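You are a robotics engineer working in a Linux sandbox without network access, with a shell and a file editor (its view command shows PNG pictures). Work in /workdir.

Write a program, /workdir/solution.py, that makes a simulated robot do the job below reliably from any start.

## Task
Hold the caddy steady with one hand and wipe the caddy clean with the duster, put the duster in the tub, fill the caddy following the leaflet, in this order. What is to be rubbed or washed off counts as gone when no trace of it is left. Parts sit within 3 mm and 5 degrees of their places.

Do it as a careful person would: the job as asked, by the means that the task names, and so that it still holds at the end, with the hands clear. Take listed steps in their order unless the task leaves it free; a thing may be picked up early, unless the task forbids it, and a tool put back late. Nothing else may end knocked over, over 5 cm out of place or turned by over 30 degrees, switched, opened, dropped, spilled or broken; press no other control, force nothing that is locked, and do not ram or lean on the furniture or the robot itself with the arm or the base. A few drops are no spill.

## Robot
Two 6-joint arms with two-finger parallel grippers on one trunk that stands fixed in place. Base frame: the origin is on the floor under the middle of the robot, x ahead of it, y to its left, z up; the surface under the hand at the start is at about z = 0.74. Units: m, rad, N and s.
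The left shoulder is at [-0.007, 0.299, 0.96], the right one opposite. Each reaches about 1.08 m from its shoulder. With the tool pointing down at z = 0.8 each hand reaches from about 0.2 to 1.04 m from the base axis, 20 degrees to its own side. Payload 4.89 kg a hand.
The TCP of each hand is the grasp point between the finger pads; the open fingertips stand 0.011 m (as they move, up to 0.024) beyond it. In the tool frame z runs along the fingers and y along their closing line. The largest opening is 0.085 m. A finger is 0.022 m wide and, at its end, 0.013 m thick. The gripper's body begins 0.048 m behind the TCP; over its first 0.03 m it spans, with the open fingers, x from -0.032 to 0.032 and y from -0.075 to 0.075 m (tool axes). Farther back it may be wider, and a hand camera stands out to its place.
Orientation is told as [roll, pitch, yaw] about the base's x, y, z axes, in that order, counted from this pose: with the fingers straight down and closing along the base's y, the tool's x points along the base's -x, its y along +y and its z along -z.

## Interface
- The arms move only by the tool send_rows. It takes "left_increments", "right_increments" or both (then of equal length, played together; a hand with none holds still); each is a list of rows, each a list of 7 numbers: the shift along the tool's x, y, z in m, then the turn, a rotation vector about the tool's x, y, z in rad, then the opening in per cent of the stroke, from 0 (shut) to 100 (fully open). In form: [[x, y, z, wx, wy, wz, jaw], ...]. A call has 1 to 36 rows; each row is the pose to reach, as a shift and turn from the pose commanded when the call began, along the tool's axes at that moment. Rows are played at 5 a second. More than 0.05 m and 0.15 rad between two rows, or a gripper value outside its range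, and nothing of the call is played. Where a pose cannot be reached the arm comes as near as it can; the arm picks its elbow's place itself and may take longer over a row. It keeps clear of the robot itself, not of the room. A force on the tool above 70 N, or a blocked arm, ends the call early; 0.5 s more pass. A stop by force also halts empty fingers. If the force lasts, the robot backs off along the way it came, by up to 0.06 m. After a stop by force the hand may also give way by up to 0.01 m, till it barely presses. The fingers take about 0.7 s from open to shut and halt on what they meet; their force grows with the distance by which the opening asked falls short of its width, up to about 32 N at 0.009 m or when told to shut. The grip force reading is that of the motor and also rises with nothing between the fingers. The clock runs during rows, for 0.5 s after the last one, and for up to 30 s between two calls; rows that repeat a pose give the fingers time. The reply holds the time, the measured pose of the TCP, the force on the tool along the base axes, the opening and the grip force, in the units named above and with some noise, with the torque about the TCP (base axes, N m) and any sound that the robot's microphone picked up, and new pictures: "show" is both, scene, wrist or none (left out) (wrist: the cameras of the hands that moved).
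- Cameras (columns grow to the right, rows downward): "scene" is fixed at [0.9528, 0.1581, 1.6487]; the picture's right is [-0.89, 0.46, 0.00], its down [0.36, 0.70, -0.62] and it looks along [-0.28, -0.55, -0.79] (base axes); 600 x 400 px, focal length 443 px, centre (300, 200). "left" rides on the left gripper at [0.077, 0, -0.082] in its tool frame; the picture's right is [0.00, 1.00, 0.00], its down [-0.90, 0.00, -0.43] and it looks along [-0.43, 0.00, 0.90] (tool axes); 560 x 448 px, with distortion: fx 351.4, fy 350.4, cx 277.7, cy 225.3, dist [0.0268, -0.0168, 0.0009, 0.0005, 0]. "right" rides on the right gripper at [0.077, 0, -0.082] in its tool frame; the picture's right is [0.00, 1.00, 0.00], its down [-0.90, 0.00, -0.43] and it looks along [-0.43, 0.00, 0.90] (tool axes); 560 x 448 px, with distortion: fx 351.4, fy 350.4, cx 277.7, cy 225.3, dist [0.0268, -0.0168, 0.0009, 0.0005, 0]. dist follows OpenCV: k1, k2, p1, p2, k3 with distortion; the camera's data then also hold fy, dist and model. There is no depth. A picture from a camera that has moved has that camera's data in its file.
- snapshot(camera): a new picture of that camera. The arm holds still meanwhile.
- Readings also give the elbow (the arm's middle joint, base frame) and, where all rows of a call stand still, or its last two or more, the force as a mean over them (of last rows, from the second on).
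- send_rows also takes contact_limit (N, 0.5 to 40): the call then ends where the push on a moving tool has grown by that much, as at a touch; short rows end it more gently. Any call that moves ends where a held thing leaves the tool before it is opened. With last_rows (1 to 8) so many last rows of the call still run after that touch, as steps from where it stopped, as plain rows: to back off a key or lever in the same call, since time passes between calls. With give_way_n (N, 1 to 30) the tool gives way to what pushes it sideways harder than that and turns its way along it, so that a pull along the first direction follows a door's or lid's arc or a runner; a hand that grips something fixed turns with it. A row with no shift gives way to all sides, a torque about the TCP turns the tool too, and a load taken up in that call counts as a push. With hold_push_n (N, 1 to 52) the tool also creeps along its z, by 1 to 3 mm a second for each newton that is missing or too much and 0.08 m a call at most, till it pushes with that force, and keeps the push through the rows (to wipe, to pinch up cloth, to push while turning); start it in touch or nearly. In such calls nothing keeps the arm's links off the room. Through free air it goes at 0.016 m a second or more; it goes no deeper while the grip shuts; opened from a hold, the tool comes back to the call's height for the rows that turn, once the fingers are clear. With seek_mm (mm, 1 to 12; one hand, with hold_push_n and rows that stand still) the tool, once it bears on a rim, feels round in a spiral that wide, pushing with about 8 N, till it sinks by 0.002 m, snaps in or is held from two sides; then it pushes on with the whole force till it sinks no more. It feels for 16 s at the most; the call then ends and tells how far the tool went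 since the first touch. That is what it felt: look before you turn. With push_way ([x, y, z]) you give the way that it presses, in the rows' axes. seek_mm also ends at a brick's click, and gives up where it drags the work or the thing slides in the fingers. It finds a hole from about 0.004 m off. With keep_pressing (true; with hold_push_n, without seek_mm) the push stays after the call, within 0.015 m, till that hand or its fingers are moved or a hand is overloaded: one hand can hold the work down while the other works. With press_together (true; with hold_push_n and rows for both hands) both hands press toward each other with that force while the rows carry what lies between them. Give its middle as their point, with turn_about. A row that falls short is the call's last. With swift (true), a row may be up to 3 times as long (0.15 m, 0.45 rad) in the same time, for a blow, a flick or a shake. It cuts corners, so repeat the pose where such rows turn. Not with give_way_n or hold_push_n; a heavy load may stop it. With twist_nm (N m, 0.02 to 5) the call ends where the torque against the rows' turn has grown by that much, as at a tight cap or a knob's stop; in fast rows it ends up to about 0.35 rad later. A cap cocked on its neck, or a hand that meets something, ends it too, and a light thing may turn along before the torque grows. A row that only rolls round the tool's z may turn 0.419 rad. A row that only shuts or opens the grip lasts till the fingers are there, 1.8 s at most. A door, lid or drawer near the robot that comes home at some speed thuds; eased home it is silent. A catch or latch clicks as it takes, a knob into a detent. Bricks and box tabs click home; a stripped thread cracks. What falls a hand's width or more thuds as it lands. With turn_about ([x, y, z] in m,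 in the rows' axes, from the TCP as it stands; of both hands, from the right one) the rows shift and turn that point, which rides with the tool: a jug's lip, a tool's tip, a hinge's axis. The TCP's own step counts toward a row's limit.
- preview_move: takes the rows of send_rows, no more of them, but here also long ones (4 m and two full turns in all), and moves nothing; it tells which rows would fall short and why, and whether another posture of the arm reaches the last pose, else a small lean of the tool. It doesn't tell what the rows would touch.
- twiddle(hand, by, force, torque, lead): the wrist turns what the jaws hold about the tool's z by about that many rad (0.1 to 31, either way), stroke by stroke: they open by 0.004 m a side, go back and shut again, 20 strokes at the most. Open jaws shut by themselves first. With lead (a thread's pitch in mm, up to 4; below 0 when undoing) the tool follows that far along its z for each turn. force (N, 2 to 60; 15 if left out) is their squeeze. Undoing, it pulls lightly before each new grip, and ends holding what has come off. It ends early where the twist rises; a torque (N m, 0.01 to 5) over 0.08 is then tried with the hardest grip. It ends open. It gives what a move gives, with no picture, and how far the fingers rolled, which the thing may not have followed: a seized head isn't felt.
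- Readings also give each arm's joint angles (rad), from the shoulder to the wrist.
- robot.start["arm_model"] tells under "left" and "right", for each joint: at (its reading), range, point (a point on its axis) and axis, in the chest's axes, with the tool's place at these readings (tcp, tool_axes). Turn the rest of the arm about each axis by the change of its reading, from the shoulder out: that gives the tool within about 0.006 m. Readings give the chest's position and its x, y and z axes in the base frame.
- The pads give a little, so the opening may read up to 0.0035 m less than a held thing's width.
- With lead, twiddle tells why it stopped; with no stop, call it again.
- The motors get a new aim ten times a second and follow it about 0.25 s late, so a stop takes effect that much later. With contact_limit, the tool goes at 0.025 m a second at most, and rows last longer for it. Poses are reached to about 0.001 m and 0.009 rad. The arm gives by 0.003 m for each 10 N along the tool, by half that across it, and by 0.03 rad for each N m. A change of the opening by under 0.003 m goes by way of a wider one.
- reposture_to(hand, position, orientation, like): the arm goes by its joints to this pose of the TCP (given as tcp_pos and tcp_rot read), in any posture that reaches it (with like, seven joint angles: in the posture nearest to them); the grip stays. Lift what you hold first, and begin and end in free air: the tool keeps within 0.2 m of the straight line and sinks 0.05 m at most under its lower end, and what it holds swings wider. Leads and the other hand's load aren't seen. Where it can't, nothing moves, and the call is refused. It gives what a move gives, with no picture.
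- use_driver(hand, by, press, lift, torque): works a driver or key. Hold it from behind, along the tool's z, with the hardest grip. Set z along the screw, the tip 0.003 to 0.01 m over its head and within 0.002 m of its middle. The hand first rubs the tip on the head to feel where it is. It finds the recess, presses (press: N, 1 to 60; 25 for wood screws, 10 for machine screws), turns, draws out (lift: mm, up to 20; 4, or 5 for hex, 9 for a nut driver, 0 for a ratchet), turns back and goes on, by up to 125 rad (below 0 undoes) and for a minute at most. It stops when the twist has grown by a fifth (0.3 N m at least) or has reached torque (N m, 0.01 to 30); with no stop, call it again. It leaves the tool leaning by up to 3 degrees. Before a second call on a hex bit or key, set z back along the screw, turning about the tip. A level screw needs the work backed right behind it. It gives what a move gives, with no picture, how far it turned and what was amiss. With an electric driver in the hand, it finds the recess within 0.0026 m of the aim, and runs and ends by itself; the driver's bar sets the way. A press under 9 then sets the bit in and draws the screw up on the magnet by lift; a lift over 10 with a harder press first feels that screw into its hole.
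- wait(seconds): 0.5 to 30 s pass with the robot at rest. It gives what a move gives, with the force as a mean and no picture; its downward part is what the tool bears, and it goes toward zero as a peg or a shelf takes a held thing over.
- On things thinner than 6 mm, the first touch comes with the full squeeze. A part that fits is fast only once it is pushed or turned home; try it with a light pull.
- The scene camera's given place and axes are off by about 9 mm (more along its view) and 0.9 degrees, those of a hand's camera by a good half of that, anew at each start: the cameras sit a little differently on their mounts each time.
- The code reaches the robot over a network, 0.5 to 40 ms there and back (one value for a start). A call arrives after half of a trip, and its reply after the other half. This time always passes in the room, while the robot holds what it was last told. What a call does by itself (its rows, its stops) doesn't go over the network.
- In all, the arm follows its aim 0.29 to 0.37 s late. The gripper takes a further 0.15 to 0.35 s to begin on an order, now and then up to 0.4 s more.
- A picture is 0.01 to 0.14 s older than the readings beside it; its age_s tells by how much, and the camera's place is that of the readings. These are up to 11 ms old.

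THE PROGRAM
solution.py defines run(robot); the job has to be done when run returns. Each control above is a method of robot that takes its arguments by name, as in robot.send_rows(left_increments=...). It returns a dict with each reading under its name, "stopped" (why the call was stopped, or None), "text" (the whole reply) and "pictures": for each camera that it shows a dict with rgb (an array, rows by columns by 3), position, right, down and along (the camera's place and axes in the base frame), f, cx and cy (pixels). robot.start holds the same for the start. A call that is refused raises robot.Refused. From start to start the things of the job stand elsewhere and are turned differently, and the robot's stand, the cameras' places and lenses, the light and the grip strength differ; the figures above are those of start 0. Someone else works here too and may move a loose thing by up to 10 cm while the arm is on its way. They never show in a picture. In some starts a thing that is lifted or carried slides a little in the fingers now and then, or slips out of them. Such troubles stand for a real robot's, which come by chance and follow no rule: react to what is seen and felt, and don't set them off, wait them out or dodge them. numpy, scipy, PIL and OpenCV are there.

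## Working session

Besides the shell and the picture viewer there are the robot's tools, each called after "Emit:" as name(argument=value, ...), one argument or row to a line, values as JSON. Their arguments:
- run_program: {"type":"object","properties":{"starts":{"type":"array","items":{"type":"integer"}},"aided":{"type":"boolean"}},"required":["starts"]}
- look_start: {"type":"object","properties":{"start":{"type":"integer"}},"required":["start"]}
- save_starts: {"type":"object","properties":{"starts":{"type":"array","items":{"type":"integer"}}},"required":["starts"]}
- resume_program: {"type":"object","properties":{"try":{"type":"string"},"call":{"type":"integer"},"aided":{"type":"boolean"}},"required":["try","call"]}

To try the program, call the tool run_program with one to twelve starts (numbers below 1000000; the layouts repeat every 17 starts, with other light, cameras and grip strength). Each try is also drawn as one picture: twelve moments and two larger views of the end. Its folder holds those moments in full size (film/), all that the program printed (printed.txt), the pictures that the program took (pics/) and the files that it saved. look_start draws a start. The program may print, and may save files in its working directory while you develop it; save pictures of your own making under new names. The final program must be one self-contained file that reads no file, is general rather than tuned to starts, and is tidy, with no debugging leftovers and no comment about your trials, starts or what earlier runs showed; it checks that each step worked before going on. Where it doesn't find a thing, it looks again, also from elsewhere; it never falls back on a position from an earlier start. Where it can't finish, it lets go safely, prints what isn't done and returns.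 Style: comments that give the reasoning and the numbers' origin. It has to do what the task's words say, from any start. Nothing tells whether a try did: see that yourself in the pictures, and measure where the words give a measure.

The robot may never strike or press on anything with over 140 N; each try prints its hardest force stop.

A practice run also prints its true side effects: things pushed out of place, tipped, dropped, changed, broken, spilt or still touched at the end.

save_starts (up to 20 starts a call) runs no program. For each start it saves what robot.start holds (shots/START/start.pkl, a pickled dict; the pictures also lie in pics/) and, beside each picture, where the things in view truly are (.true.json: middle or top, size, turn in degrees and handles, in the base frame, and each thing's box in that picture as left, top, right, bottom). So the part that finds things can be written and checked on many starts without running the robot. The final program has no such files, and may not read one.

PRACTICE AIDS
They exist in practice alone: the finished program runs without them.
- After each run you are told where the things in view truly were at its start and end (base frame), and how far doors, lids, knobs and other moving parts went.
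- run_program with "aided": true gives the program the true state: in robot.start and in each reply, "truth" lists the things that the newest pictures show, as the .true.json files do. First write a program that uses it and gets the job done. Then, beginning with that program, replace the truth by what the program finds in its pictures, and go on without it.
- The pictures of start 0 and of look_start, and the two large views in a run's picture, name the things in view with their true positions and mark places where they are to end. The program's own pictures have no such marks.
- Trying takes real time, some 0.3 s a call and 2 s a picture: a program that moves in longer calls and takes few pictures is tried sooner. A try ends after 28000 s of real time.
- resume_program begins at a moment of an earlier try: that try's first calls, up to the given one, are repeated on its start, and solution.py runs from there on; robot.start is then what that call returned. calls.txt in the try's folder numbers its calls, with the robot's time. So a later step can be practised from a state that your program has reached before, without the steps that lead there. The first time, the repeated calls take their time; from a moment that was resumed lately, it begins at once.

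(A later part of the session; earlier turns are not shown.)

```bash
cd /workdir && ls && wc -l p1_vision.py p2_arm.py p3_job.py && cat build.sh && cat p1_vision.py
```

```text
__pycache__
base.py
build.sh
col.py
collect.py
dev.py
dm.py
drop.py
e1.py
e2.py
e3.py
e4.py
geo.py
kin.py
leaf.py
lv.py
m1.py
m2.py
m3.py
mont.py
my
p1_vision.py
p2_arm.py
p3_job.py
pics
runs
shots
skip.py
solution.py
start0
t1.py
t10.py
t11.py
t12.py
t13.py
t14.py
t15.py
t16.py
t17.py
t2.py
t3.py
t4.py
t5.py
t6.py
t7.py
t8.py
t9.py
tab.py
  513 p1_vision.py
  221 p2_arm.py
  656 p3_job.py
 1390 total
#!/bin/sh
# build.sh [extra files]: the program, with development wrappers appended
cd /workdir && cat p1_vision.py p2_arm.py p3_job.py "$@" > solution.py && python3 -m py_compile solution.py
"""Wipe the tissue caddy, put the duster in the tub and fill the caddy.

The leaflet's steps are: two dividers into the slots of the front compartment,
the tissue pack into the rear one, the slotted lid over it, and last the pots:
seen from the front, green on the left, orange in the middle, purple on the right.

Things are found by matching their outlines in the hand cameras' pictures, after
each camera's mount has been calibrated on the caddy. Every thing is looked at
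again just before it is gripped, in the hand, and after it has been set down.

A pose is a 4 x 4 matrix. A thing's frame has its origin in the middle of its
underside, y along its length and z up; the caddy's x points from front to rear.
Lengths are in m. Sizes were measured on the things with the hand cameras.
"""
from functools import partial
from itertools import chain, product, starmap

import cv2
import numpy as np
from scipy import fft
from scipy.ndimage import gaussian_filter1d
from scipy.spatial.transform import Rotation

TABLE = 0.740           # height of the work surface, from the task
TRAY_FLOOR = 0.005      # the trays' floors over the table
CADDY_FLOOR = 0.0035
RIM = 0.082             # the caddy's height
FRONT_WALL = -0.0625    # x of the caddy's soiled outer face
POCKET_X = -0.0306      # middle of the front compartment
REAR_X = 0.0317         # middle of the rear compartment
MIDDLE_WALL = 0.0011
SLOT_Y = 0.037
POCKET_Y = 0.0742       # half way between a divider and the end wall
UP = np.array([0.0, 0.0, 1.0])


# ------------------------------------------------------------------ geometry

def turn(vector):
    return Rotation.from_rotvec(vector).as_matrix()


def turn_of(matrix):
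    return Rotation.from_matrix(matrix[:3, :3]).as_rotvec()


def pose(position=(0, 0, 0), axes=np.eye(3)):
    result = np.eye(4)
    result[:3, :3], result[:3, 3] = axes, position
    return result


def upright(x, y, z, yaw=0.0):
    return pose((x, y, z), turn(UP * yaw))


def shifted(frame, shift):
    return pose(frame[:3, 3] + shift, frame[:3, :3])


def inverse(frame):
    return np.linalg.inv(frame)


def apply(frame, points):
    return np.asarray(points) @ frame[:3, :3].T + frame[:3, 3]


def yaw_of(frame):
    return np.arctan2(-frame[0, 1], frame[1, 1])


def wrap(angle, period=2 * np.pi):
    return (angle + period / 2) % period - period / 2


def length(vector):
    return float(np.linalg.norm(vector))


def apart(a, b):
    """Level distance between two poses."""
    return length(a[:2, 3] - b[:2, 3])


def bearing(vector):
    return np.arctan2(vector[1], vector[0])


def lattice(boxes, count):
    """Points spread through boxes, each given by its lowest and highest corner."""
    steps = np.stack(np.meshgrid(*[np.linspace(0, 1, count)] * 3), -1).reshape(-1, 3)
    return np.vstack([low + steps * (high - low) for low, high in boxes])


# -------------------------------------------------------------------- shapes

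# Hue (degrees), its tolerance and the least saturation in the plane of
# log(red / green) and log(blue / green), counted from the table's grey.
HUES = {'red': (-12, 22, 0.55), 'wood': (-66, 14, 0.3), 'orange': (-54, 16, 0.65),
        'teal': (163, 22, 0.14), 'green': (-137, 30, 0.35), 'purple': (58, 28, 0.3),
        'blue': (111, 13, 0.17)}

# An ink is a mix of red, green and blue that is higher inside an edge than outside it.
LIGHT, WHITE = (0.33, 0.33, 0.33), (1, 0, 0)
INKS = {'red': (1, -1, 0), 'wood': (1, 0, -1), 'orange': (1, -0.4, -0.6),
        'teal': (-1, 0.7, 0.5), 'green': (-0.7, 1, -0.3), 'purple': (0.4, -1, 0.6)}


def segment(a, b, outward, ink, spacing=0.005):
    """Edge samples, a row each: point, tangent, outward direction, ink."""
    a, b = np.array(a, float), np.array(b, float)
    count = max(2, round(length(b - a) / spacing))
    points = a + (b - a) * (np.arange(count)[:, None] + 0.5) / count
    return np.hstack([points, np.tile([*(b - a) / length(b - a), *outward, *ink], (count, 1))])


def arc(y, z, radius, start, end, side, ink):
    count = max(3, round(abs(end - start) * radius / 0.003))
    angle = start + (end - start) * (np.arange(count) + 0.5) / count
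    c, s, o = np.cos(angle), np.sin(angle), np.zeros(count)
    return np.c_[radius * c, y + radius * s, o + z, -s, c, o, side * c, side * s, o,
                 np.tile(ink, (count, 1))]


def rectangle(x0, x1, y, z, corner, side, ink, spacing=0.005):
    """A level rectangle without its corners; side is -1 for a hole."""
    return np.vstack([
        segment((x0, corner - y, z), (x0, y - corner, z), (-side, 0, 0), ink, spacing),
        segment((x1, corner - y, z), (x1, y - corner, z), (side, 0, 0), ink, spacing),
        segment((x0 + corner, -y, z), (x1 - corner, -y, z), (0, -side, 0), ink, spacing * 0.6),
        segment((x0 + corner, y, z), (x1 - corner, y, z), (0, side, 0), ink, spacing * 0.6)])


def oval(radius, y, z, side, ink):
    y -= radius
    return np.vstack([segment((-radius, -y, z), (-radius, y, z), (-side, 0, 0), ink),
                      segment((radius, -y, z), (radius, y, z), (side, 0, 0), ink),
                      arc(y, z, radius, 0, np.pi, side, ink),
                      arc(-y, z, radius, np.pi, 2 * np.pi, side, ink)])


class Shape:
    """A thing's size, colour, height over the table at rest, and the edges of its top.

    `boxes` (lowest and highest corner of each) make up its body.
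    """
    is_round = False

    def __init__(self, size, colour, foot, top, boxes=None):
        self.size, self.colour, self.foot, self.top = np.array(size), colour, foot, top
        self.height = size[2]
        self.boxes = np.array(boxes or [(self.size * (-0.5, -0.5, 0), self.size * (0.5, 0.5, 1))])

    def edges(self, eye):
        """The edges that show from a point given in the thing's frame."""
        return self.top


class Block(Shape):
    """A box whose level and upright edges are rounded by `radii`, with `marks` on its top."""

    def __init__(self, size, colour, foot, radii, marks=np.zeros((0, 12)), stand=0.0):
        x, y, z = np.array(size) * (0.5, 0.5, 1) - 0.3 * radii[0]
        self.radii, self.marks, self.stand = radii, marks, stand
        self.spacing = max(0.003, size[1] / 40)
        super().__init__(size, colour, foot, np.vstack([
            rectangle(-x, x, y, z, radii[1], 1, INKS[colour], self.spacing), marks]))

    def edges(self, eye):
        """The marks and the outline: where the line of sight grazes a rounded edge."""
        found = [self.marks]
        for plane, k in (([1, 2], 0), ([0, 2], 1), ([0, 1], 2)):
            radius, corner = self.radii[::-1] if k == 2 else self.radii
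            along = np.eye(3)[k] * (self.size[k] / 2 - corner - 0.002)
            for signs in product((1, -1), repeat=2):
                axis, outward = UP * self.height / 2, np.zeros(3)
                axis[plane] += (self.size[plane] / 2 - radius) * signs
                a, b = (eye - axis)[plane] * signs
                if (a > radius) != (b > radius) and along[k] > 0.002:
                    angle = np.arctan2(b, a) + np.sign(a - b) * np.arccos(radius / np.hypot(a, b))
                    outward[plane] = np.array([np.cos(angle), np.sin(angle)]) * signs
                    point = axis + radius * outward
                    found.append(segment(point - along, point + along, outward,
                                         INKS[self.colour], self.spacing))
        found = np.vstack(found)
        # A stand hides the foot this far to either side of the middle.
        return found[(found[:, 2] > 0.002) | (np.abs(found[:, 1]) >= self.stand)]


class Tub(Block):
    def edges(self, eye):
        """Only the rim's part of the outline, for the walls taper."""
        found = super().edges(eye)
        return found[(found[:, 2] > self.height / 2) & (found[:, 5] == 0)]


class Pot(Shape):
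    is_round = True
    RADIUS, BORE = 0.0255, 0.0231

    def __init__(self, colour):
        rim = [arc(0, 0.095, radius, 0, 2 * np.pi, side, INKS[colour])
               for radius, side in ((self.RADIUS, 1), (self.BORE, -1))]
        boxes = [((-x, -y, 0), (x, y, z)) for x, y, z in (
            (self.RADIUS, 0.01, 0.095), (0.01, self.RADIUS, 0.095), (0.019, 0.019, 0.105))]
        super().__init__((0.051, 0.051, 0.095), colour, TRAY_FLOOR, np.vstack(rim), boxes)

    def edges(self, eye):
        """The rim but for what the sticks hide, the two flanks and the near side of the foot."""
        distance, ink = length(eye[:2]), INKS[self.colour]
        if distance < 1.3 * self.RADIUS:
            return self.top
        towards, spread = bearing(eye), np.arccos(self.RADIUS / distance)
        steep = distance < 0.2 * (eye[2] - self.height)
        found = [self.top[steep | (self.top[:, :2] @ eye[:2] > -0.3 * self.RADIUS * distance)],
                 arc(0, 0.001, self.RADIUS, towards - spread, towards + spread, 1, ink)]
        for angle in (towards - spread, towards + spread):
            out = np.array([np.cos(angle), np.sin(angle), 0])
            found.append(segment(out * self.RADIUS + UP * 0.004,
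                                 out * self.RADIUS + UP * 0.092, out, ink, 0.004))
        return np.vstack(found)


CADDY = Shape((0.125, 0.224, RIM), None, 0.0, np.vstack([
    rectangle(-0.0625, 0.0625, 0.112, RIM, 0.008, 1, LIGHT),
    rectangle(-0.0597, -0.0015, 0.1092, RIM, 0.006, -1, LIGHT),
    rectangle(0.0036, 0.0597, 0.1092, RIM, 0.006, -1, LIGHT)]),
    [((x0, -0.112, 0), (x1, 0.112, RIM))
     for x0, x1 in ((-0.0625, -0.0597), (-0.0015, 0.0036), (0.0597, 0.0625))]
    + [((-0.0625, y, 0), (0.0625, y + 0.0028, RIM)) for y in (-0.112, 0.1092)]
    + [((x, y - 0.0055, 0), (x + 0.004, y + 0.0055, 0.078))     # the ribs that form the slots
       for x, y in product((-0.0597, -0.0055), (-SLOT_Y, SLOT_Y))])
TUB = Tub((0.142, 0.222, 0.054), 'red', 0.0, (0.002, 0.020))
DIVIDER = Block((0.005, 0.0565, 0.076), 'wood', TRAY_FLOOR, (0.0005, 0.0005), stand=0.019)
PACK = Block((0.0505, 0.1956, 0.066), 'teal', TRAY_FLOOR, (0.004, 0.004),
             oval(0.0114, 0.0711, 0.0662, 1, WHITE))
LID = Shape((0.060, 0.224, 0.015), 'wood', 0.0125, np.vstack([
    rectangle(-0.030, 0.030, 0.112, 0.015, 0.008, 1, INKS['wood']),
    oval(0.011, 0.071, 0.015, -1, INKS['wood'])]))
# The duster as it hangs from a pinch in its middle; it has no outline to be matched.
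DUSTER = Shape((0.08, 0.08, 0.10), 'blue', 0.0, None)


class Thing:
    """A thing of the job and where it was last seen."""

    def __init__(self, name, shape):
        self.name, self.shape = name, shape
        self.pose = None
        self.inside = False     # it has been put into the caddy


# -------------------------------------------------------------------- vision

class View:
    """One picture with its camera, and the bodies (owner, pose, boxes) that stood in it."""

    def __init__(self, picture, mount=None, bodies=()):
        u, _, vt = np.linalg.svd(np.array([picture[k] for k in ('right', 'down', 'along')]).T)
        self.camera, self.bodies = pose(picture['position'], u @ vt), bodies
        self.rough = mount is None      # the camera's mount has not been calibrated
        if not self.rough:
            self.camera = self.camera @ mount
        self.focal = np.array([picture['f'], picture.get('fy', picture['f'])])
        self.centre = np.array([picture['cx'], picture['cy']])
        self.lens = np.array(picture.get('dist', np.zeros(5)), float)
        rgb = np.asarray(picture['rgb'], np.float32)
        # White balance on the greys (table, caddy, wall), sought round the lamps' warm tint.
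        logs = np.log(rgb[::4, ::4].reshape(-1, 3) + 4)
        logs = logs[(logs[:, 1] >= np.median(logs[:, 1])) & (logs.max(1) < np.log(250))]
        tints, tint = logs - logs[:, 1:2], np.array([0.08, 0.0, -0.18])
        for radius in (0.22, 0.12):
            grey = np.linalg.norm(tints - tint, axis=1) < radius
            if grey.sum() > 200:
                tint = np.median(tints[grey], axis=0)
        self.grey = float(np.exp(np.median(logs[grey, 1]))) if grey.any() else 130.0
        self.rgb = (rgb * np.exp(-tint)).astype(np.float32)
        logs = np.log(cv2.GaussianBlur(self.rgb, (0, 0), 0.7) + 4)
        a, b = logs[..., 0] - logs[..., 1], logs[..., 2] - logs[..., 1]
        self.hue, self.saturation = np.degrees(np.arctan2(b, a)), np.hypot(a, b)

    def project(self, points, camera=None):
        local = apply(inverse(self.camera if camera is None else camera), points)
        # Points far out of view are kept where the lens model still holds.
        flat = np.clip(local[..., :2] / np.maximum(local[..., 2:], 0.005), -1.5, 1.5)
        x, y = flat[..., 0], flat[..., 1]
        r, (k1, k2, p1, p2, _) = x * x + y * y, self.lens
        gain = 1 + k1 * r + k2 * r * r
        bent = np.stack([x * gain + 2 * p1 * x * y + p2 * (r + 2 * x * x),
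                         y * gain + p1 * (r + 2 * y * y) + 2 * p2 * x * y], -1)
        return bent * self.focal + self.centre

    def frames(self, pixels, margin=4):
        size = np.array(self.hue.shape[::-1])
        return ((pixels >= margin) & (pixels < size - 1 - margin)).all(-1)

    def shows(self, points, thing):
        """Which of the thing's points are in the picture and not behind another body."""
        free = self.frames(self.project(points))
        for owner, frame, boxes in self.bodies:
            if owner is not thing:
                eye = apply(inverse(frame), self.camera[:3, 3])
                rays = apply(inverse(frame), points) - eye + 1e-12
                # Where each ray crosses each box's faces; the boxes are grown by 1 mm.
                cuts = (boxes + [[-0.001], [0.001]] - eye) / rays[:, None, None]
                enter, leave = cuts.min(2).max(2), cuts.max(2).min(2)
                free &= ~((enter < leave) & (enter < 1) & (leave > 0)).any(1)
        return free

    def colour(self, name):
        """For each pixel, from 0 to 1, how well it has this colour."""
        hue, tolerance, least = HUES[name]
        off = np.abs(wrap(self.hue - hue, 360)) / tolerance
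        return (np.clip(3 - 2.5 * off, 0, 1) * np.clip(3 * self.saturation / least - 2, 0, 1)
                * (self.rgb.max(2) > 14))

    def flatten(self, image, grid):
        """The image at a grid of points in space, and which of them are in the picture."""
        pixels = self.project(grid).astype(np.float32)
        return cv2.remap(image.astype(np.float32), pixels, None, cv2.INTER_LINEAR,
                         borderMode=cv2.BORDER_REPLICATE), self.frames(pixels)


def level_grid(middle, radius, z, step):
    ticks = np.arange(-radius, radius + step / 2, step)
    x, y = np.meshgrid(middle[0] + ticks, middle[1] + ticks)
    return np.dstack([x, y, np.full_like(x, z)])


def candidates(view, shape, z, middle, radius, count):
    """Upright poses at height z where the outline of the shape's top matches best.

    The picture is laid flat at the height of the top, so that the outline has its
    true size, and the direction of its gradient is correlated with the outline's.
    """
    step = 0.0025 if radius > 0.3 or shape.size[1] > 0.1 else 0.0015
    half = int(length(shape.size[:2]) / 2 / step) + 2
    grid = level_grid(middle, radius + half * step, z + shape.height, step)
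    if shape.colour is None:    # the caddy's rim is a thin light line on grey
        flat, seen = view.flatten(np.log(view.rgb.mean(2) + 12) * (view.saturation < 0.3), grid)
        flat = np.minimum(cv2.morphologyEx(flat, cv2.MORPH_TOPHAT, np.ones((7, 7), np.uint8)), 0.3)
    else:
        strength = np.ptp(view.rgb, axis=2) / view.grey
        flat, seen = view.flatten(view.colour(shape.colour) * strength, grid)
    flat = cv2.GaussianBlur(flat, (0, 0), 0.8)
    gradient = (cv2.Sobel(flat, cv2.CV_32F, 1, 0) + 1j * cv2.Sobel(flat, cv2.CV_32F, 0, 1)) / 8
    gradient *= seen / (np.abs(gradient) + 0.02)
    spectrum = fft.fft2(gradient.astype(np.complex64), [fft.next_fast_len(len(flat))] * 2)
    points, inward = shape.top[:, :2] @ (1, 1j) / step, -shape.top[:, 6:8] @ (1, 1j)
    inward[(shape.top[:, 9:] == WHITE).all(1)] *= -1    # white is a hole in the colour
    # The ends count as much as the sides, or the outline would slide along its length.
    end = np.abs(inward.imag) > np.abs(inward.real)
    inward /= 2 * np.where(end, end.sum(), (~end).sum())
    best, best_yaw = np.full(flat.shape, -1.0, np.float32), np.zeros(flat.shape)
    yaws = 1 if shape.is_round else int(np.pi * half / 2.5)
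    for yaw in np.arange(yaws) * np.pi / yaws:
        kernel, turned = np.zeros_like(spectrum), (points * np.exp(1j * yaw)).round()
        np.add.at(kernel, (turned.imag.astype(int), turned.real.astype(int)),
                  inward * np.exp(1j * yaw))
        score = fft.ifft2(spectrum * fft.fft2(kernel).conj()).real[:len(flat), :len(flat)]
        best_yaw[score > best] = yaw
        best = np.maximum(best, score)
    best[np.linalg.norm(grid[..., :2] - middle[:2], axis=2) > radius] = -1
    found = []
    for _ in range(count):
        v, u = np.unravel_index(best.argmax(), best.shape)
        if best[v, u] < 0.1:
            break
        found.append(upright(*grid[v, u, :2], z, best_yaw[v, u]))
        cv2.circle(best, (int(u), int(v)), int(0.02 / step), -1, -1)
    return found


def find_edges(view, camera, edges, frame, reach, any_ground):
    """Seek each edge sample across its direction, up to `reach` pixels from where it should be.

    With `any_ground`, every change of colour counts, though less than one in the edge's ink.
    Returns the pixels found, the directions searched, and which samples were found.
    """
    points = apply(frame, edges[:, :3])
    pixels = view.project(points, camera)
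    tangent = view.project(points + 1e-3 * edges[:, 3:6] @ frame[:3, :3].T, camera) - pixels
    tangent /= np.linalg.norm(tangent, axis=1, keepdims=True) + 1e-9
    outward = view.project(points + 1e-2 * edges[:, 6:9] @ frame[:3, :3].T, camera) - pixels
    normal = tangent[:, ::-1] * (-1, 1)
    normal *= np.where((normal * outward).sum(1) < 0, -1, 1)[:, None]
    across, along = np.arange(-reach - 2.5, reach + 2.6, 0.5), np.arange(-2, 3) * 1.2
    probes = (pixels[:, None, None] + normal[:, None, None] * across[:, None, None]
              + tangent[:, None, None] * along[:, None]).reshape(len(edges), -1, 2)
    profile = cv2.remap(view.rgb, probes.astype(np.float32), None, cv2.INTER_CUBIC,
                        borderMode=cv2.BORDER_REPLICATE)
    profile = profile.reshape(len(edges), len(across), len(along), 3).mean(2)
    change = -2 * gaussian_filter1d(profile, 1.3, axis=1, order=1)
    slope = (change * edges[:, None, 9:]).sum(2)
    if any_ground:
        slope = np.maximum(slope, 0.3 * np.linalg.norm(change, axis=2))
    contrast = slope / (profile.max(2).mean(1, keepdims=True) + 15)
    peak = (slope > np.roll(slope, 1, 1)) & (slope >= np.roll(slope, -1, 1))
    # A fall of 1.2 % a pixel stands clear of the grain; near and strong edges are preferred.
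    worth = (peak & (np.abs(across) <= reach) & (contrast > 0.012)) * np.minimum(contrast, 0.12)
    worth = worth * np.exp(-(across / reach) ** 2)
    rows, i = np.arange(len(edges)), worth.argmax(1).clip(1, len(across) - 2)
    a, b, c = slope[rows, i - 1], slope[rows, i], slope[rows, i + 1]
    offset = across[i] + np.clip(0.25 * (a - c) / np.minimum(a - 2 * b + c, -1e-9), -0.5, 0.5)
    return pixels + normal * offset[:, None], normal, worth[rows, i] > 0


class Fit:
    """A thing's pose as fitted to its edges in one or more views.

    `slack` is how far the pose may be off along and about the axes of `pivot`
    (standard deviations; 0 holds it). With `mount_slack` the camera's mount is fitted
    too, beginning from the edges at the `seeds`, one pose for each view.
    `support` is the share of the edge samples in view that lie on an edge of the picture
    (a geometric mean over the edges' directions, so that ends count as much as sides),
    `share` that of all samples that are in view, and `worth` joins them with the colour.
    """

    def __init__(self, views, thing, guess, slack, pivot=None, reach=10,
                 mount_slack=(0,) * 6, seeds=None, any_ground=False):
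        pivot = guess if pivot is None else pivot
        slack = np.array([*slack, *mount_slack], float)
        free, state = np.flatnonzero(slack), np.zeros(12)

        def unpack(values):
            return (pivot @ pose(values[:3], turn(values[3:6])) @ inverse(pivot) @ guess,
                    pose(values[6:9], turn(values[9:])))

        def misses(values):
            frame, mount = unpack(values)
            return [((view.project(apply(frame, points), view.camera @ mount) - pixels)
                     * normal).sum(1) for view, (points, pixels, normal) in zip(views, matches)]

        for reach in [r for r in (24, 16, 10, 6, 4) if r <= reach] + [3, 2, 2]:
            frame, mount = unpack(state)
            matches, tallies = [], []
            for view, seed in zip(views, seeds or [frame] * len(views)):
                camera = view.camera @ mount
                edges = thing.shape.edges((inverse(seed) @ camera)[:3, 3])
                showing = view.shows(apply(seed, edges[:, :3]), thing)
                pixels, normal, found = find_edges(view, camera, edges, seed, reach, any_ground)
                found &= showing
                matches.append((edges[found, :3], pixels[found], normal[found]))
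                ways = np.abs(edges[:, 3:6]).argmax(1)
                tallies.append((np.bincount(ways[showing], minlength=3), ways[found]))
            scale = 20 if seeds else max(0.5, reach / 4)
            for _ in range(3):      # Gauss-Newton with Cauchy weights against stray edges
                miss = np.concatenate(misses(state))
                jacobian = np.array([(np.concatenate(misses(state + 1e-6 * np.eye(12)[i])) - miss)
                                     / 1e-6 for i in free]).T
                weight = 1 / (1 + (miss / scale) ** 2)
                stiffness = jacobian.T * weight @ jacobian + np.diag(slack[free] ** -2)
                state[free] -= np.linalg.solve(
                    stiffness, jacobian.T @ (weight * miss) + state[free] / slack[free] ** 2)
            seeds = None
        self.pose, self.mount = unpack(state)
        supports = []
        for view, miss, (shown, ways) in zip(views, misses(state), tallies):
            # A pixel, or from close by the 0.4 mm to which the shapes are known.
            distance = length(apply(self.pose, UP * thing.shape.height) - view.camera[:3, 3])
            good = np.bincount(ways[np.abs(miss) < max(1, 0.0004 * view.focal[0] / distance)],
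                               minlength=3)
            shares = good[shown >= 6] / shown[shown >= 6]
            supports.append(shares.prod() ** (1 / len(shares)) if len(shares) else 0.0)
        self.support = min(supports)
        self.share = sum(shown) / len(edges)
        self.colour = colour_share(views[-1], thing, self.pose)
        self.worth = self.support * min(1.0, self.share / 0.25) * min(1.0, self.colour + 0.4)
        # How well the edges pin the position down, for a pixel of noise on each.
        self.spread = np.sqrt(np.diag(np.linalg.inv(stiffness))[free < 3].max(initial=0))


def colour_share(view, thing, frame):
    """How much of the top's border has the thing's colour."""
    shape = thing.shape
    edges = shape.top[(shape.top[:, 9:] != WHITE).any(1)]
    points = apply(frame, edges[:, :3] - 0.0012 * edges[:, 6:9])
    u, v = view.project(points[view.shows(points, thing)]).round().astype(int).T
    match = view.colour(shape.colour) if shape.colour else view.saturation < 0.25
    return float(match[v, u].mean()) if len(u) else 0.0


def measure(view, thing, guess):
    """Fit a thing that stands upright.

    Its height is left open if the camera is not calibrated, or if the thing
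    does not fit at the height guessed: it may have left its tray for the table.
    """
    if view.rough:
        return Fit([view], thing, guess, (0.01, 0.01, 0.005, 0.01, 0.01, 0.1))
    fit = Fit([view], thing, guess, (0.01, 0.01, 0, 0, 0, 0.1))
    if fit.worth < 0.7 and thing.shape.foot:
        free = Fit([view], thing, guess, (0.01, 0.01, 0.005, 0, 0, 0.1))
        if free.worth > fit.worth + 0.1:
            return free
    return fit


def detect(view, thing, middle, radius, count):
    """Fits of the thing, standing upright within `radius` of `middle`, the best first."""
    # From close by, a mount that is 5 mm off changes the outline's size too much for one height.
    rises = (0, -0.005, 0.005) if view.rough and radius < 0.2 else (0,)
    fits = []
    for rise in rises:
        z = TABLE + thing.shape.foot + rise
        for guess in candidates(view, thing.shape, z, middle, radius, count):
            # An outline is the same both ways round: the front faces the robot, as it did.
            yaw = bearing(guess[:3, 3]) if thing.pose is None else yaw_of(thing.pose)
            if not thing.shape.is_round:
                yaw += wrap(yaw_of(guess) - yaw, np.pi)
            fits.append(measure(view, thing, upright(*guess[:3, 3], yaw)))
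    return sorted(fits, key=lambda fit: -fit.worth)
```

```bash
cd /workdir && cat p2_arm.py
```

```text
# ---------------------------------------------------------------------- arms

class Setback(Exception):
    """A step went wrong in a way that another attempt may mend."""


DOWN = np.diag([-1.0, 1.0, -1.0])       # the tool's axes at orientation [0, 0, 0]
CAMERA = np.array([0.077, 0.0, -0.082])  # its place and line of sight in the tool frame
SIGHT = np.array([-0.43, 0.0, 0.90])
STROKE = 0.085
ALOFT = TABLE + 0.123                   # 13 mm over the tallest things, the sticks in the pots


def attitude(azimuth, lean=0.0, spin=0.0):
    """Tool axes that lean from straight down towards an azimuth; spin 0 has the camera behind."""
    return turn(UP * azimuth) @ turn((0, -lean, 0)) @ turn(UP * spin) @ DOWN


def fingertip(width):
    """How far the fingertips stand beyond the TCP (felt on the table at six openings)."""
    return float(np.interp(width, [0.017, 0.034, 0.051, 0.068, 0.085],
                           [0.024, 0.023, 0.021, 0.017, 0.011]))


def tips_at(point, axes, width):
    """The tool pose that has the middle of the fingertips at a point."""
    return pose(point - axes[:, 2] * fingertip(width), axes)


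def hand_boxes(width):
    """The hand in the tool frame: fingers, their links, then body, wrist, plug and camera."""
    tip, y, boxes = fingertip(width), width / 2, []
    for x, outer, back, front in ((0.011, y + 0.013, 0.040, 0.0), (0.020, y + 0.021, 0.055, 0.031),
                                  (0.020, 0.6 * y + 0.05, 0.090, 0.047)):
        boxes += [((-x, y, tip - back), (x, outer, tip - front)),
                  ((-x, -outer, tip - back), (x, -y, tip - front))]
    return np.array(boxes + [((-0.035, -0.045, -0.2), (0.035, 0.045, -0.048)),
                             ((-0.055, -0.055, -0.3), (0.055, 0.055, -0.16)),
                             ((-0.058, -0.03, -0.125), (0, 0.03, -0.085)),
                             ((0, -0.02, -0.113), (0.095, 0.02, -0.087))])


def subdivide(poses, step, twist):
    """The poses after the first, with as many between them as the row limits need."""
    rows = []
    for a, b in zip(poses, poses[1:]):
        shift, rotation = b[:3, 3] - a[:3, 3], turn_of(inverse(a) @ b)
        count = int(np.ceil(max(length(shift) / step, length(rotation) / twist, 0.5)))
        rows += [pose(a[:3, 3] + shift * k / count, a[:3, :3] @ turn(rotation * k / count))
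                 for k in range(1, count + 1)]
    return rows


class Arm:
    """One arm with its hand and camera."""
    # From the arm model: the wrist's centre lies HAND behind the TCP, WRIST beyond the
    # forearm's end and SIDEWAYS inside the arm's plane. STRETCH leaves the elbow bent
    # by 0.27 rad, and SPIN keeps 0.1 rad from the last joint's stop.
    HAND, WRIST, SIDEWAYS, STRETCH, SPIN = 0.242, 0.100, 0.134, 0.8095, 2.95

    def __init__(self, robot, name, readings):
        self.robot, self.name, self.readings = robot, name, readings
        self.side = 1 if name == 'left' else -1
        self.shoulder = (np.array(robot.start['arm_model'][name]['point'][0])
                         + robot.start['chest position'])
        self.aim, self.opening = self.tool, STROKE      # as last commanded
        self.mount = None                   # the camera's offset from its given place
        self.load, self.hold = None, None   # the thing held and its pose in the tool frame
        self.least = 0.0                    # a narrower opening means that the load is gone

    @property
    def tool(self):
        angles = self.readings[self.name + '_tcp_rot']
        return pose(self.readings[self.name + '_tcp_pos'],
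                    Rotation.from_euler('xyz', angles).as_matrix() @ DOWN)

    @property
    def width(self):
        return self.readings[self.name + '_width']

    def wrist(self, tool):
        return tool[:3, 3] - self.HAND * tool[:3, 2]

    def linkage(self, wrist, pointing):
        """The axis of the last joint but one, and how far the arm is stretched."""
        out = wrist - self.shoulder
        heading = bearing(out) + self.side * np.arcsin(min(1, self.SIDEWAYS / length(out[:2])))
        normal = np.array([-np.sin(heading), np.cos(heading), 0])
        axis = np.cross(pointing, normal)
        axis /= length(axis)
        return axis, length(out - self.WRIST * axis + self.side * self.SIDEWAYS * normal)

    def posture(self, tool):
        """The arm's stretch and the last joint's angle at a tool pose."""
        axis, stretch = self.linkage(self.wrist(tool), tool[:3, 2])
        return stretch, np.arctan2(-axis @ tool[:3, 1], -axis @ tool[:3, 0])

    def reaches(self, tool, spare=0.0):
        stretch, spin = self.posture(tool)
        return stretch <= self.STRETCH - spare and abs(spin) <= self.SPIN

    def within_reach(self, tool):
        """The pose, drawn level towards the shoulder if the arm is too short for it."""
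        for _ in range(3):
            inward = (self.shoulder - self.wrist(tool)) * (1, 1, 0)
            tool = shifted(tool, inward / length(inward)
                           * max(0, self.posture(tool)[0] - self.STRETCH))
        return tool

    def aloft(self, tool):
        """The pose, raised till the hand and its load pass over everything."""
        points = lattice(hand_boxes(self.width), 2)
        if self.load:
            points = np.vstack([points, apply(self.hold, lattice(self.load.shape.boxes, 2))])
        rise = ALOFT - apply(tool, points)[:, 2].min()
        return self.within_reach(shifted(tool, UP * max(0, rise)))

    def run(self, poses, opening=None, step=0.04, twist=0.135, **options):
        """Move through tool poses; tells whether the arm went all the way unstopped."""
        if opening is not None:
            self.opening = opening
        jaw = float(np.clip(100 * self.opening / STROKE, 0, 100))
        rows = subdivide([self.aim, *poses], step, twist)
        while rows:
            batch, rows = rows[:22], rows[22:]      # 22 rows turn by less than half a turn
            moves = [inverse(self.aim) @ row for row in batch]
            self.readings.update(self.robot.send_rows(**options, **{self.name + '_increments': [
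                [*move[:3, 3].tolist(), *turn_of(move).tolist(), jaw] for move in moves]}))
            # After a stop, a push or a shortfall the robot counts from where the hand is.
            # Otherwise the error is mostly the joints' friction, some 0.5 mm anew with each
            # move, so only a part of it is taken as an error of the aim.
            error = inverse(batch[-1]) @ self.tool
            short = length(error[:3, 3]) > 0.006 or length(turn_of(error)) > 0.025
            gain = 1 if short or self.readings['stopped'] or 'hold_push_n' in options else 0.3
            self.aim = batch[-1] @ pose(gain * error[:3, 3], turn(gain * turn_of(error)))
            if self.load and self.width < self.least:
                lost, self.load = self.load, None
                raise Setback(f'the {lost.name} slipped out of the {self.name} hand')
            if self.readings['stopped']:
                return False
        return not short or 'hold_push_n' in options

    def move(self, *poses, **options):
        if not self.run(poses, **options):
            raise Setback(f'the {self.name} arm was stopped: '
                          + (self.readings['stopped'] or 'out of reach'))

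    def press(self, poses, force, way, **options):
        """Move through poses while the tool pushes with a force along a direction of the room."""
        self.move(*poses, hold_push_n=force, push_way=(way @ self.aim[:3, :3]).tolist(), **options)

    def feel(self, target, limit, step=0.003):
        """Go slowly to a pose; tells whether a touch of `limit` newtons came first."""
        return not self.run([target], step=step, contact_limit=limit)

    def true_up(self, target):
        """Take out the level error, up to 2 mm, that the joints' friction leaves after a move."""
        for _ in range(3):
            miss = (target - self.tool)[:3, 3] * (1, 1, 0)
            if length(miss) > 0.0006:
                self.move(shifted(self.aim, 0.8 * miss))

    def travel(self, target, opening=None):
        """Go up, over everything and down to a pose, and come to rest there.

        The wrist goes straight and the last joint turns evenly, so the whole way
        is within reach and never crosses that joint's stop.
        """
        ends = self.aloft(self.aim), self.aloft(target)
        states = [np.r_[self.wrist(end), end[:3, 2], self.posture(end)[1]] for end in ends]
        change = states[1] - states[0]
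        step = 0.03 if self.load else 0.04
        count = int(np.ceil(max(apart(*ends) / step, length(change[:3]) / step,
                                (abs(change[6]) + length(change[3:6])) / 0.12, 1)))
        way = [ends[0]]
        for share in np.arange(1, count) / count:
            wrist, pointing, (spin,) = np.split(states[0] + share * change, [3, 6])
            pointing /= length(pointing)
            x = -turn(-pointing * spin) @ self.linkage(wrist, pointing)[0]
            way.append(self.aloft(pose(wrist + self.HAND * pointing,
                                       np.c_[x, np.cross(pointing, x), pointing])))
        self.move(*way, ends[1], target, target, target, opening=opening, step=step * 1.15)

    def grip(self, opening):
        """Set the fingers; a row that does nothing else lasts till they are there."""
        self.move(self.aim, opening=opening)

    def release(self, opening, rise):
        self.load = None
        self.grip(opening)
        self.move(self.within_reach(shifted(self.aim, UP * rise)), step=0.01)

    def leaning(self, point, width, closing=None):
        """The most upright pose within reach that has the fingertips at a point.

        The fingers close across the lean, so that both stand equally high, or else
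        along the azimuth `closing`.
        """
        azimuth = bearing(point - self.shoulder)
        spin = 0.0 if closing is None else wrap(closing - np.pi / 2 - azimuth, np.pi)
        for lean in np.arange(0, 0.8, 0.04):
            tool = tips_at(point, attitude(azimuth, lean, spin), width)
            if self.reaches(shifted(tool, UP * 0.08), 0.005):
                return tool
        return None

    def viewpoint(self, point, distance, spin=0.0, least_lean=-0.2):
        """The most upright pose within reach that has a point in the middle of the picture."""
        for lean in np.arange(least_lean, 0.8, 0.05):
            axes = attitude(bearing(point - self.shoulder), lean, spin)
            tool = pose(point - axes @ (CAMERA + distance * SIGHT), axes)
            if self.reaches(tool):
                break
        return self.aloft(tool)

    def park(self):
        rest = pose(self.shoulder + (0.29, 0.13 * self.side, 0.09), attitude(0.0))
        if length(self.tool[:3, 3] - rest[:3, 3]) > 0.02:
            self.travel(rest)
```

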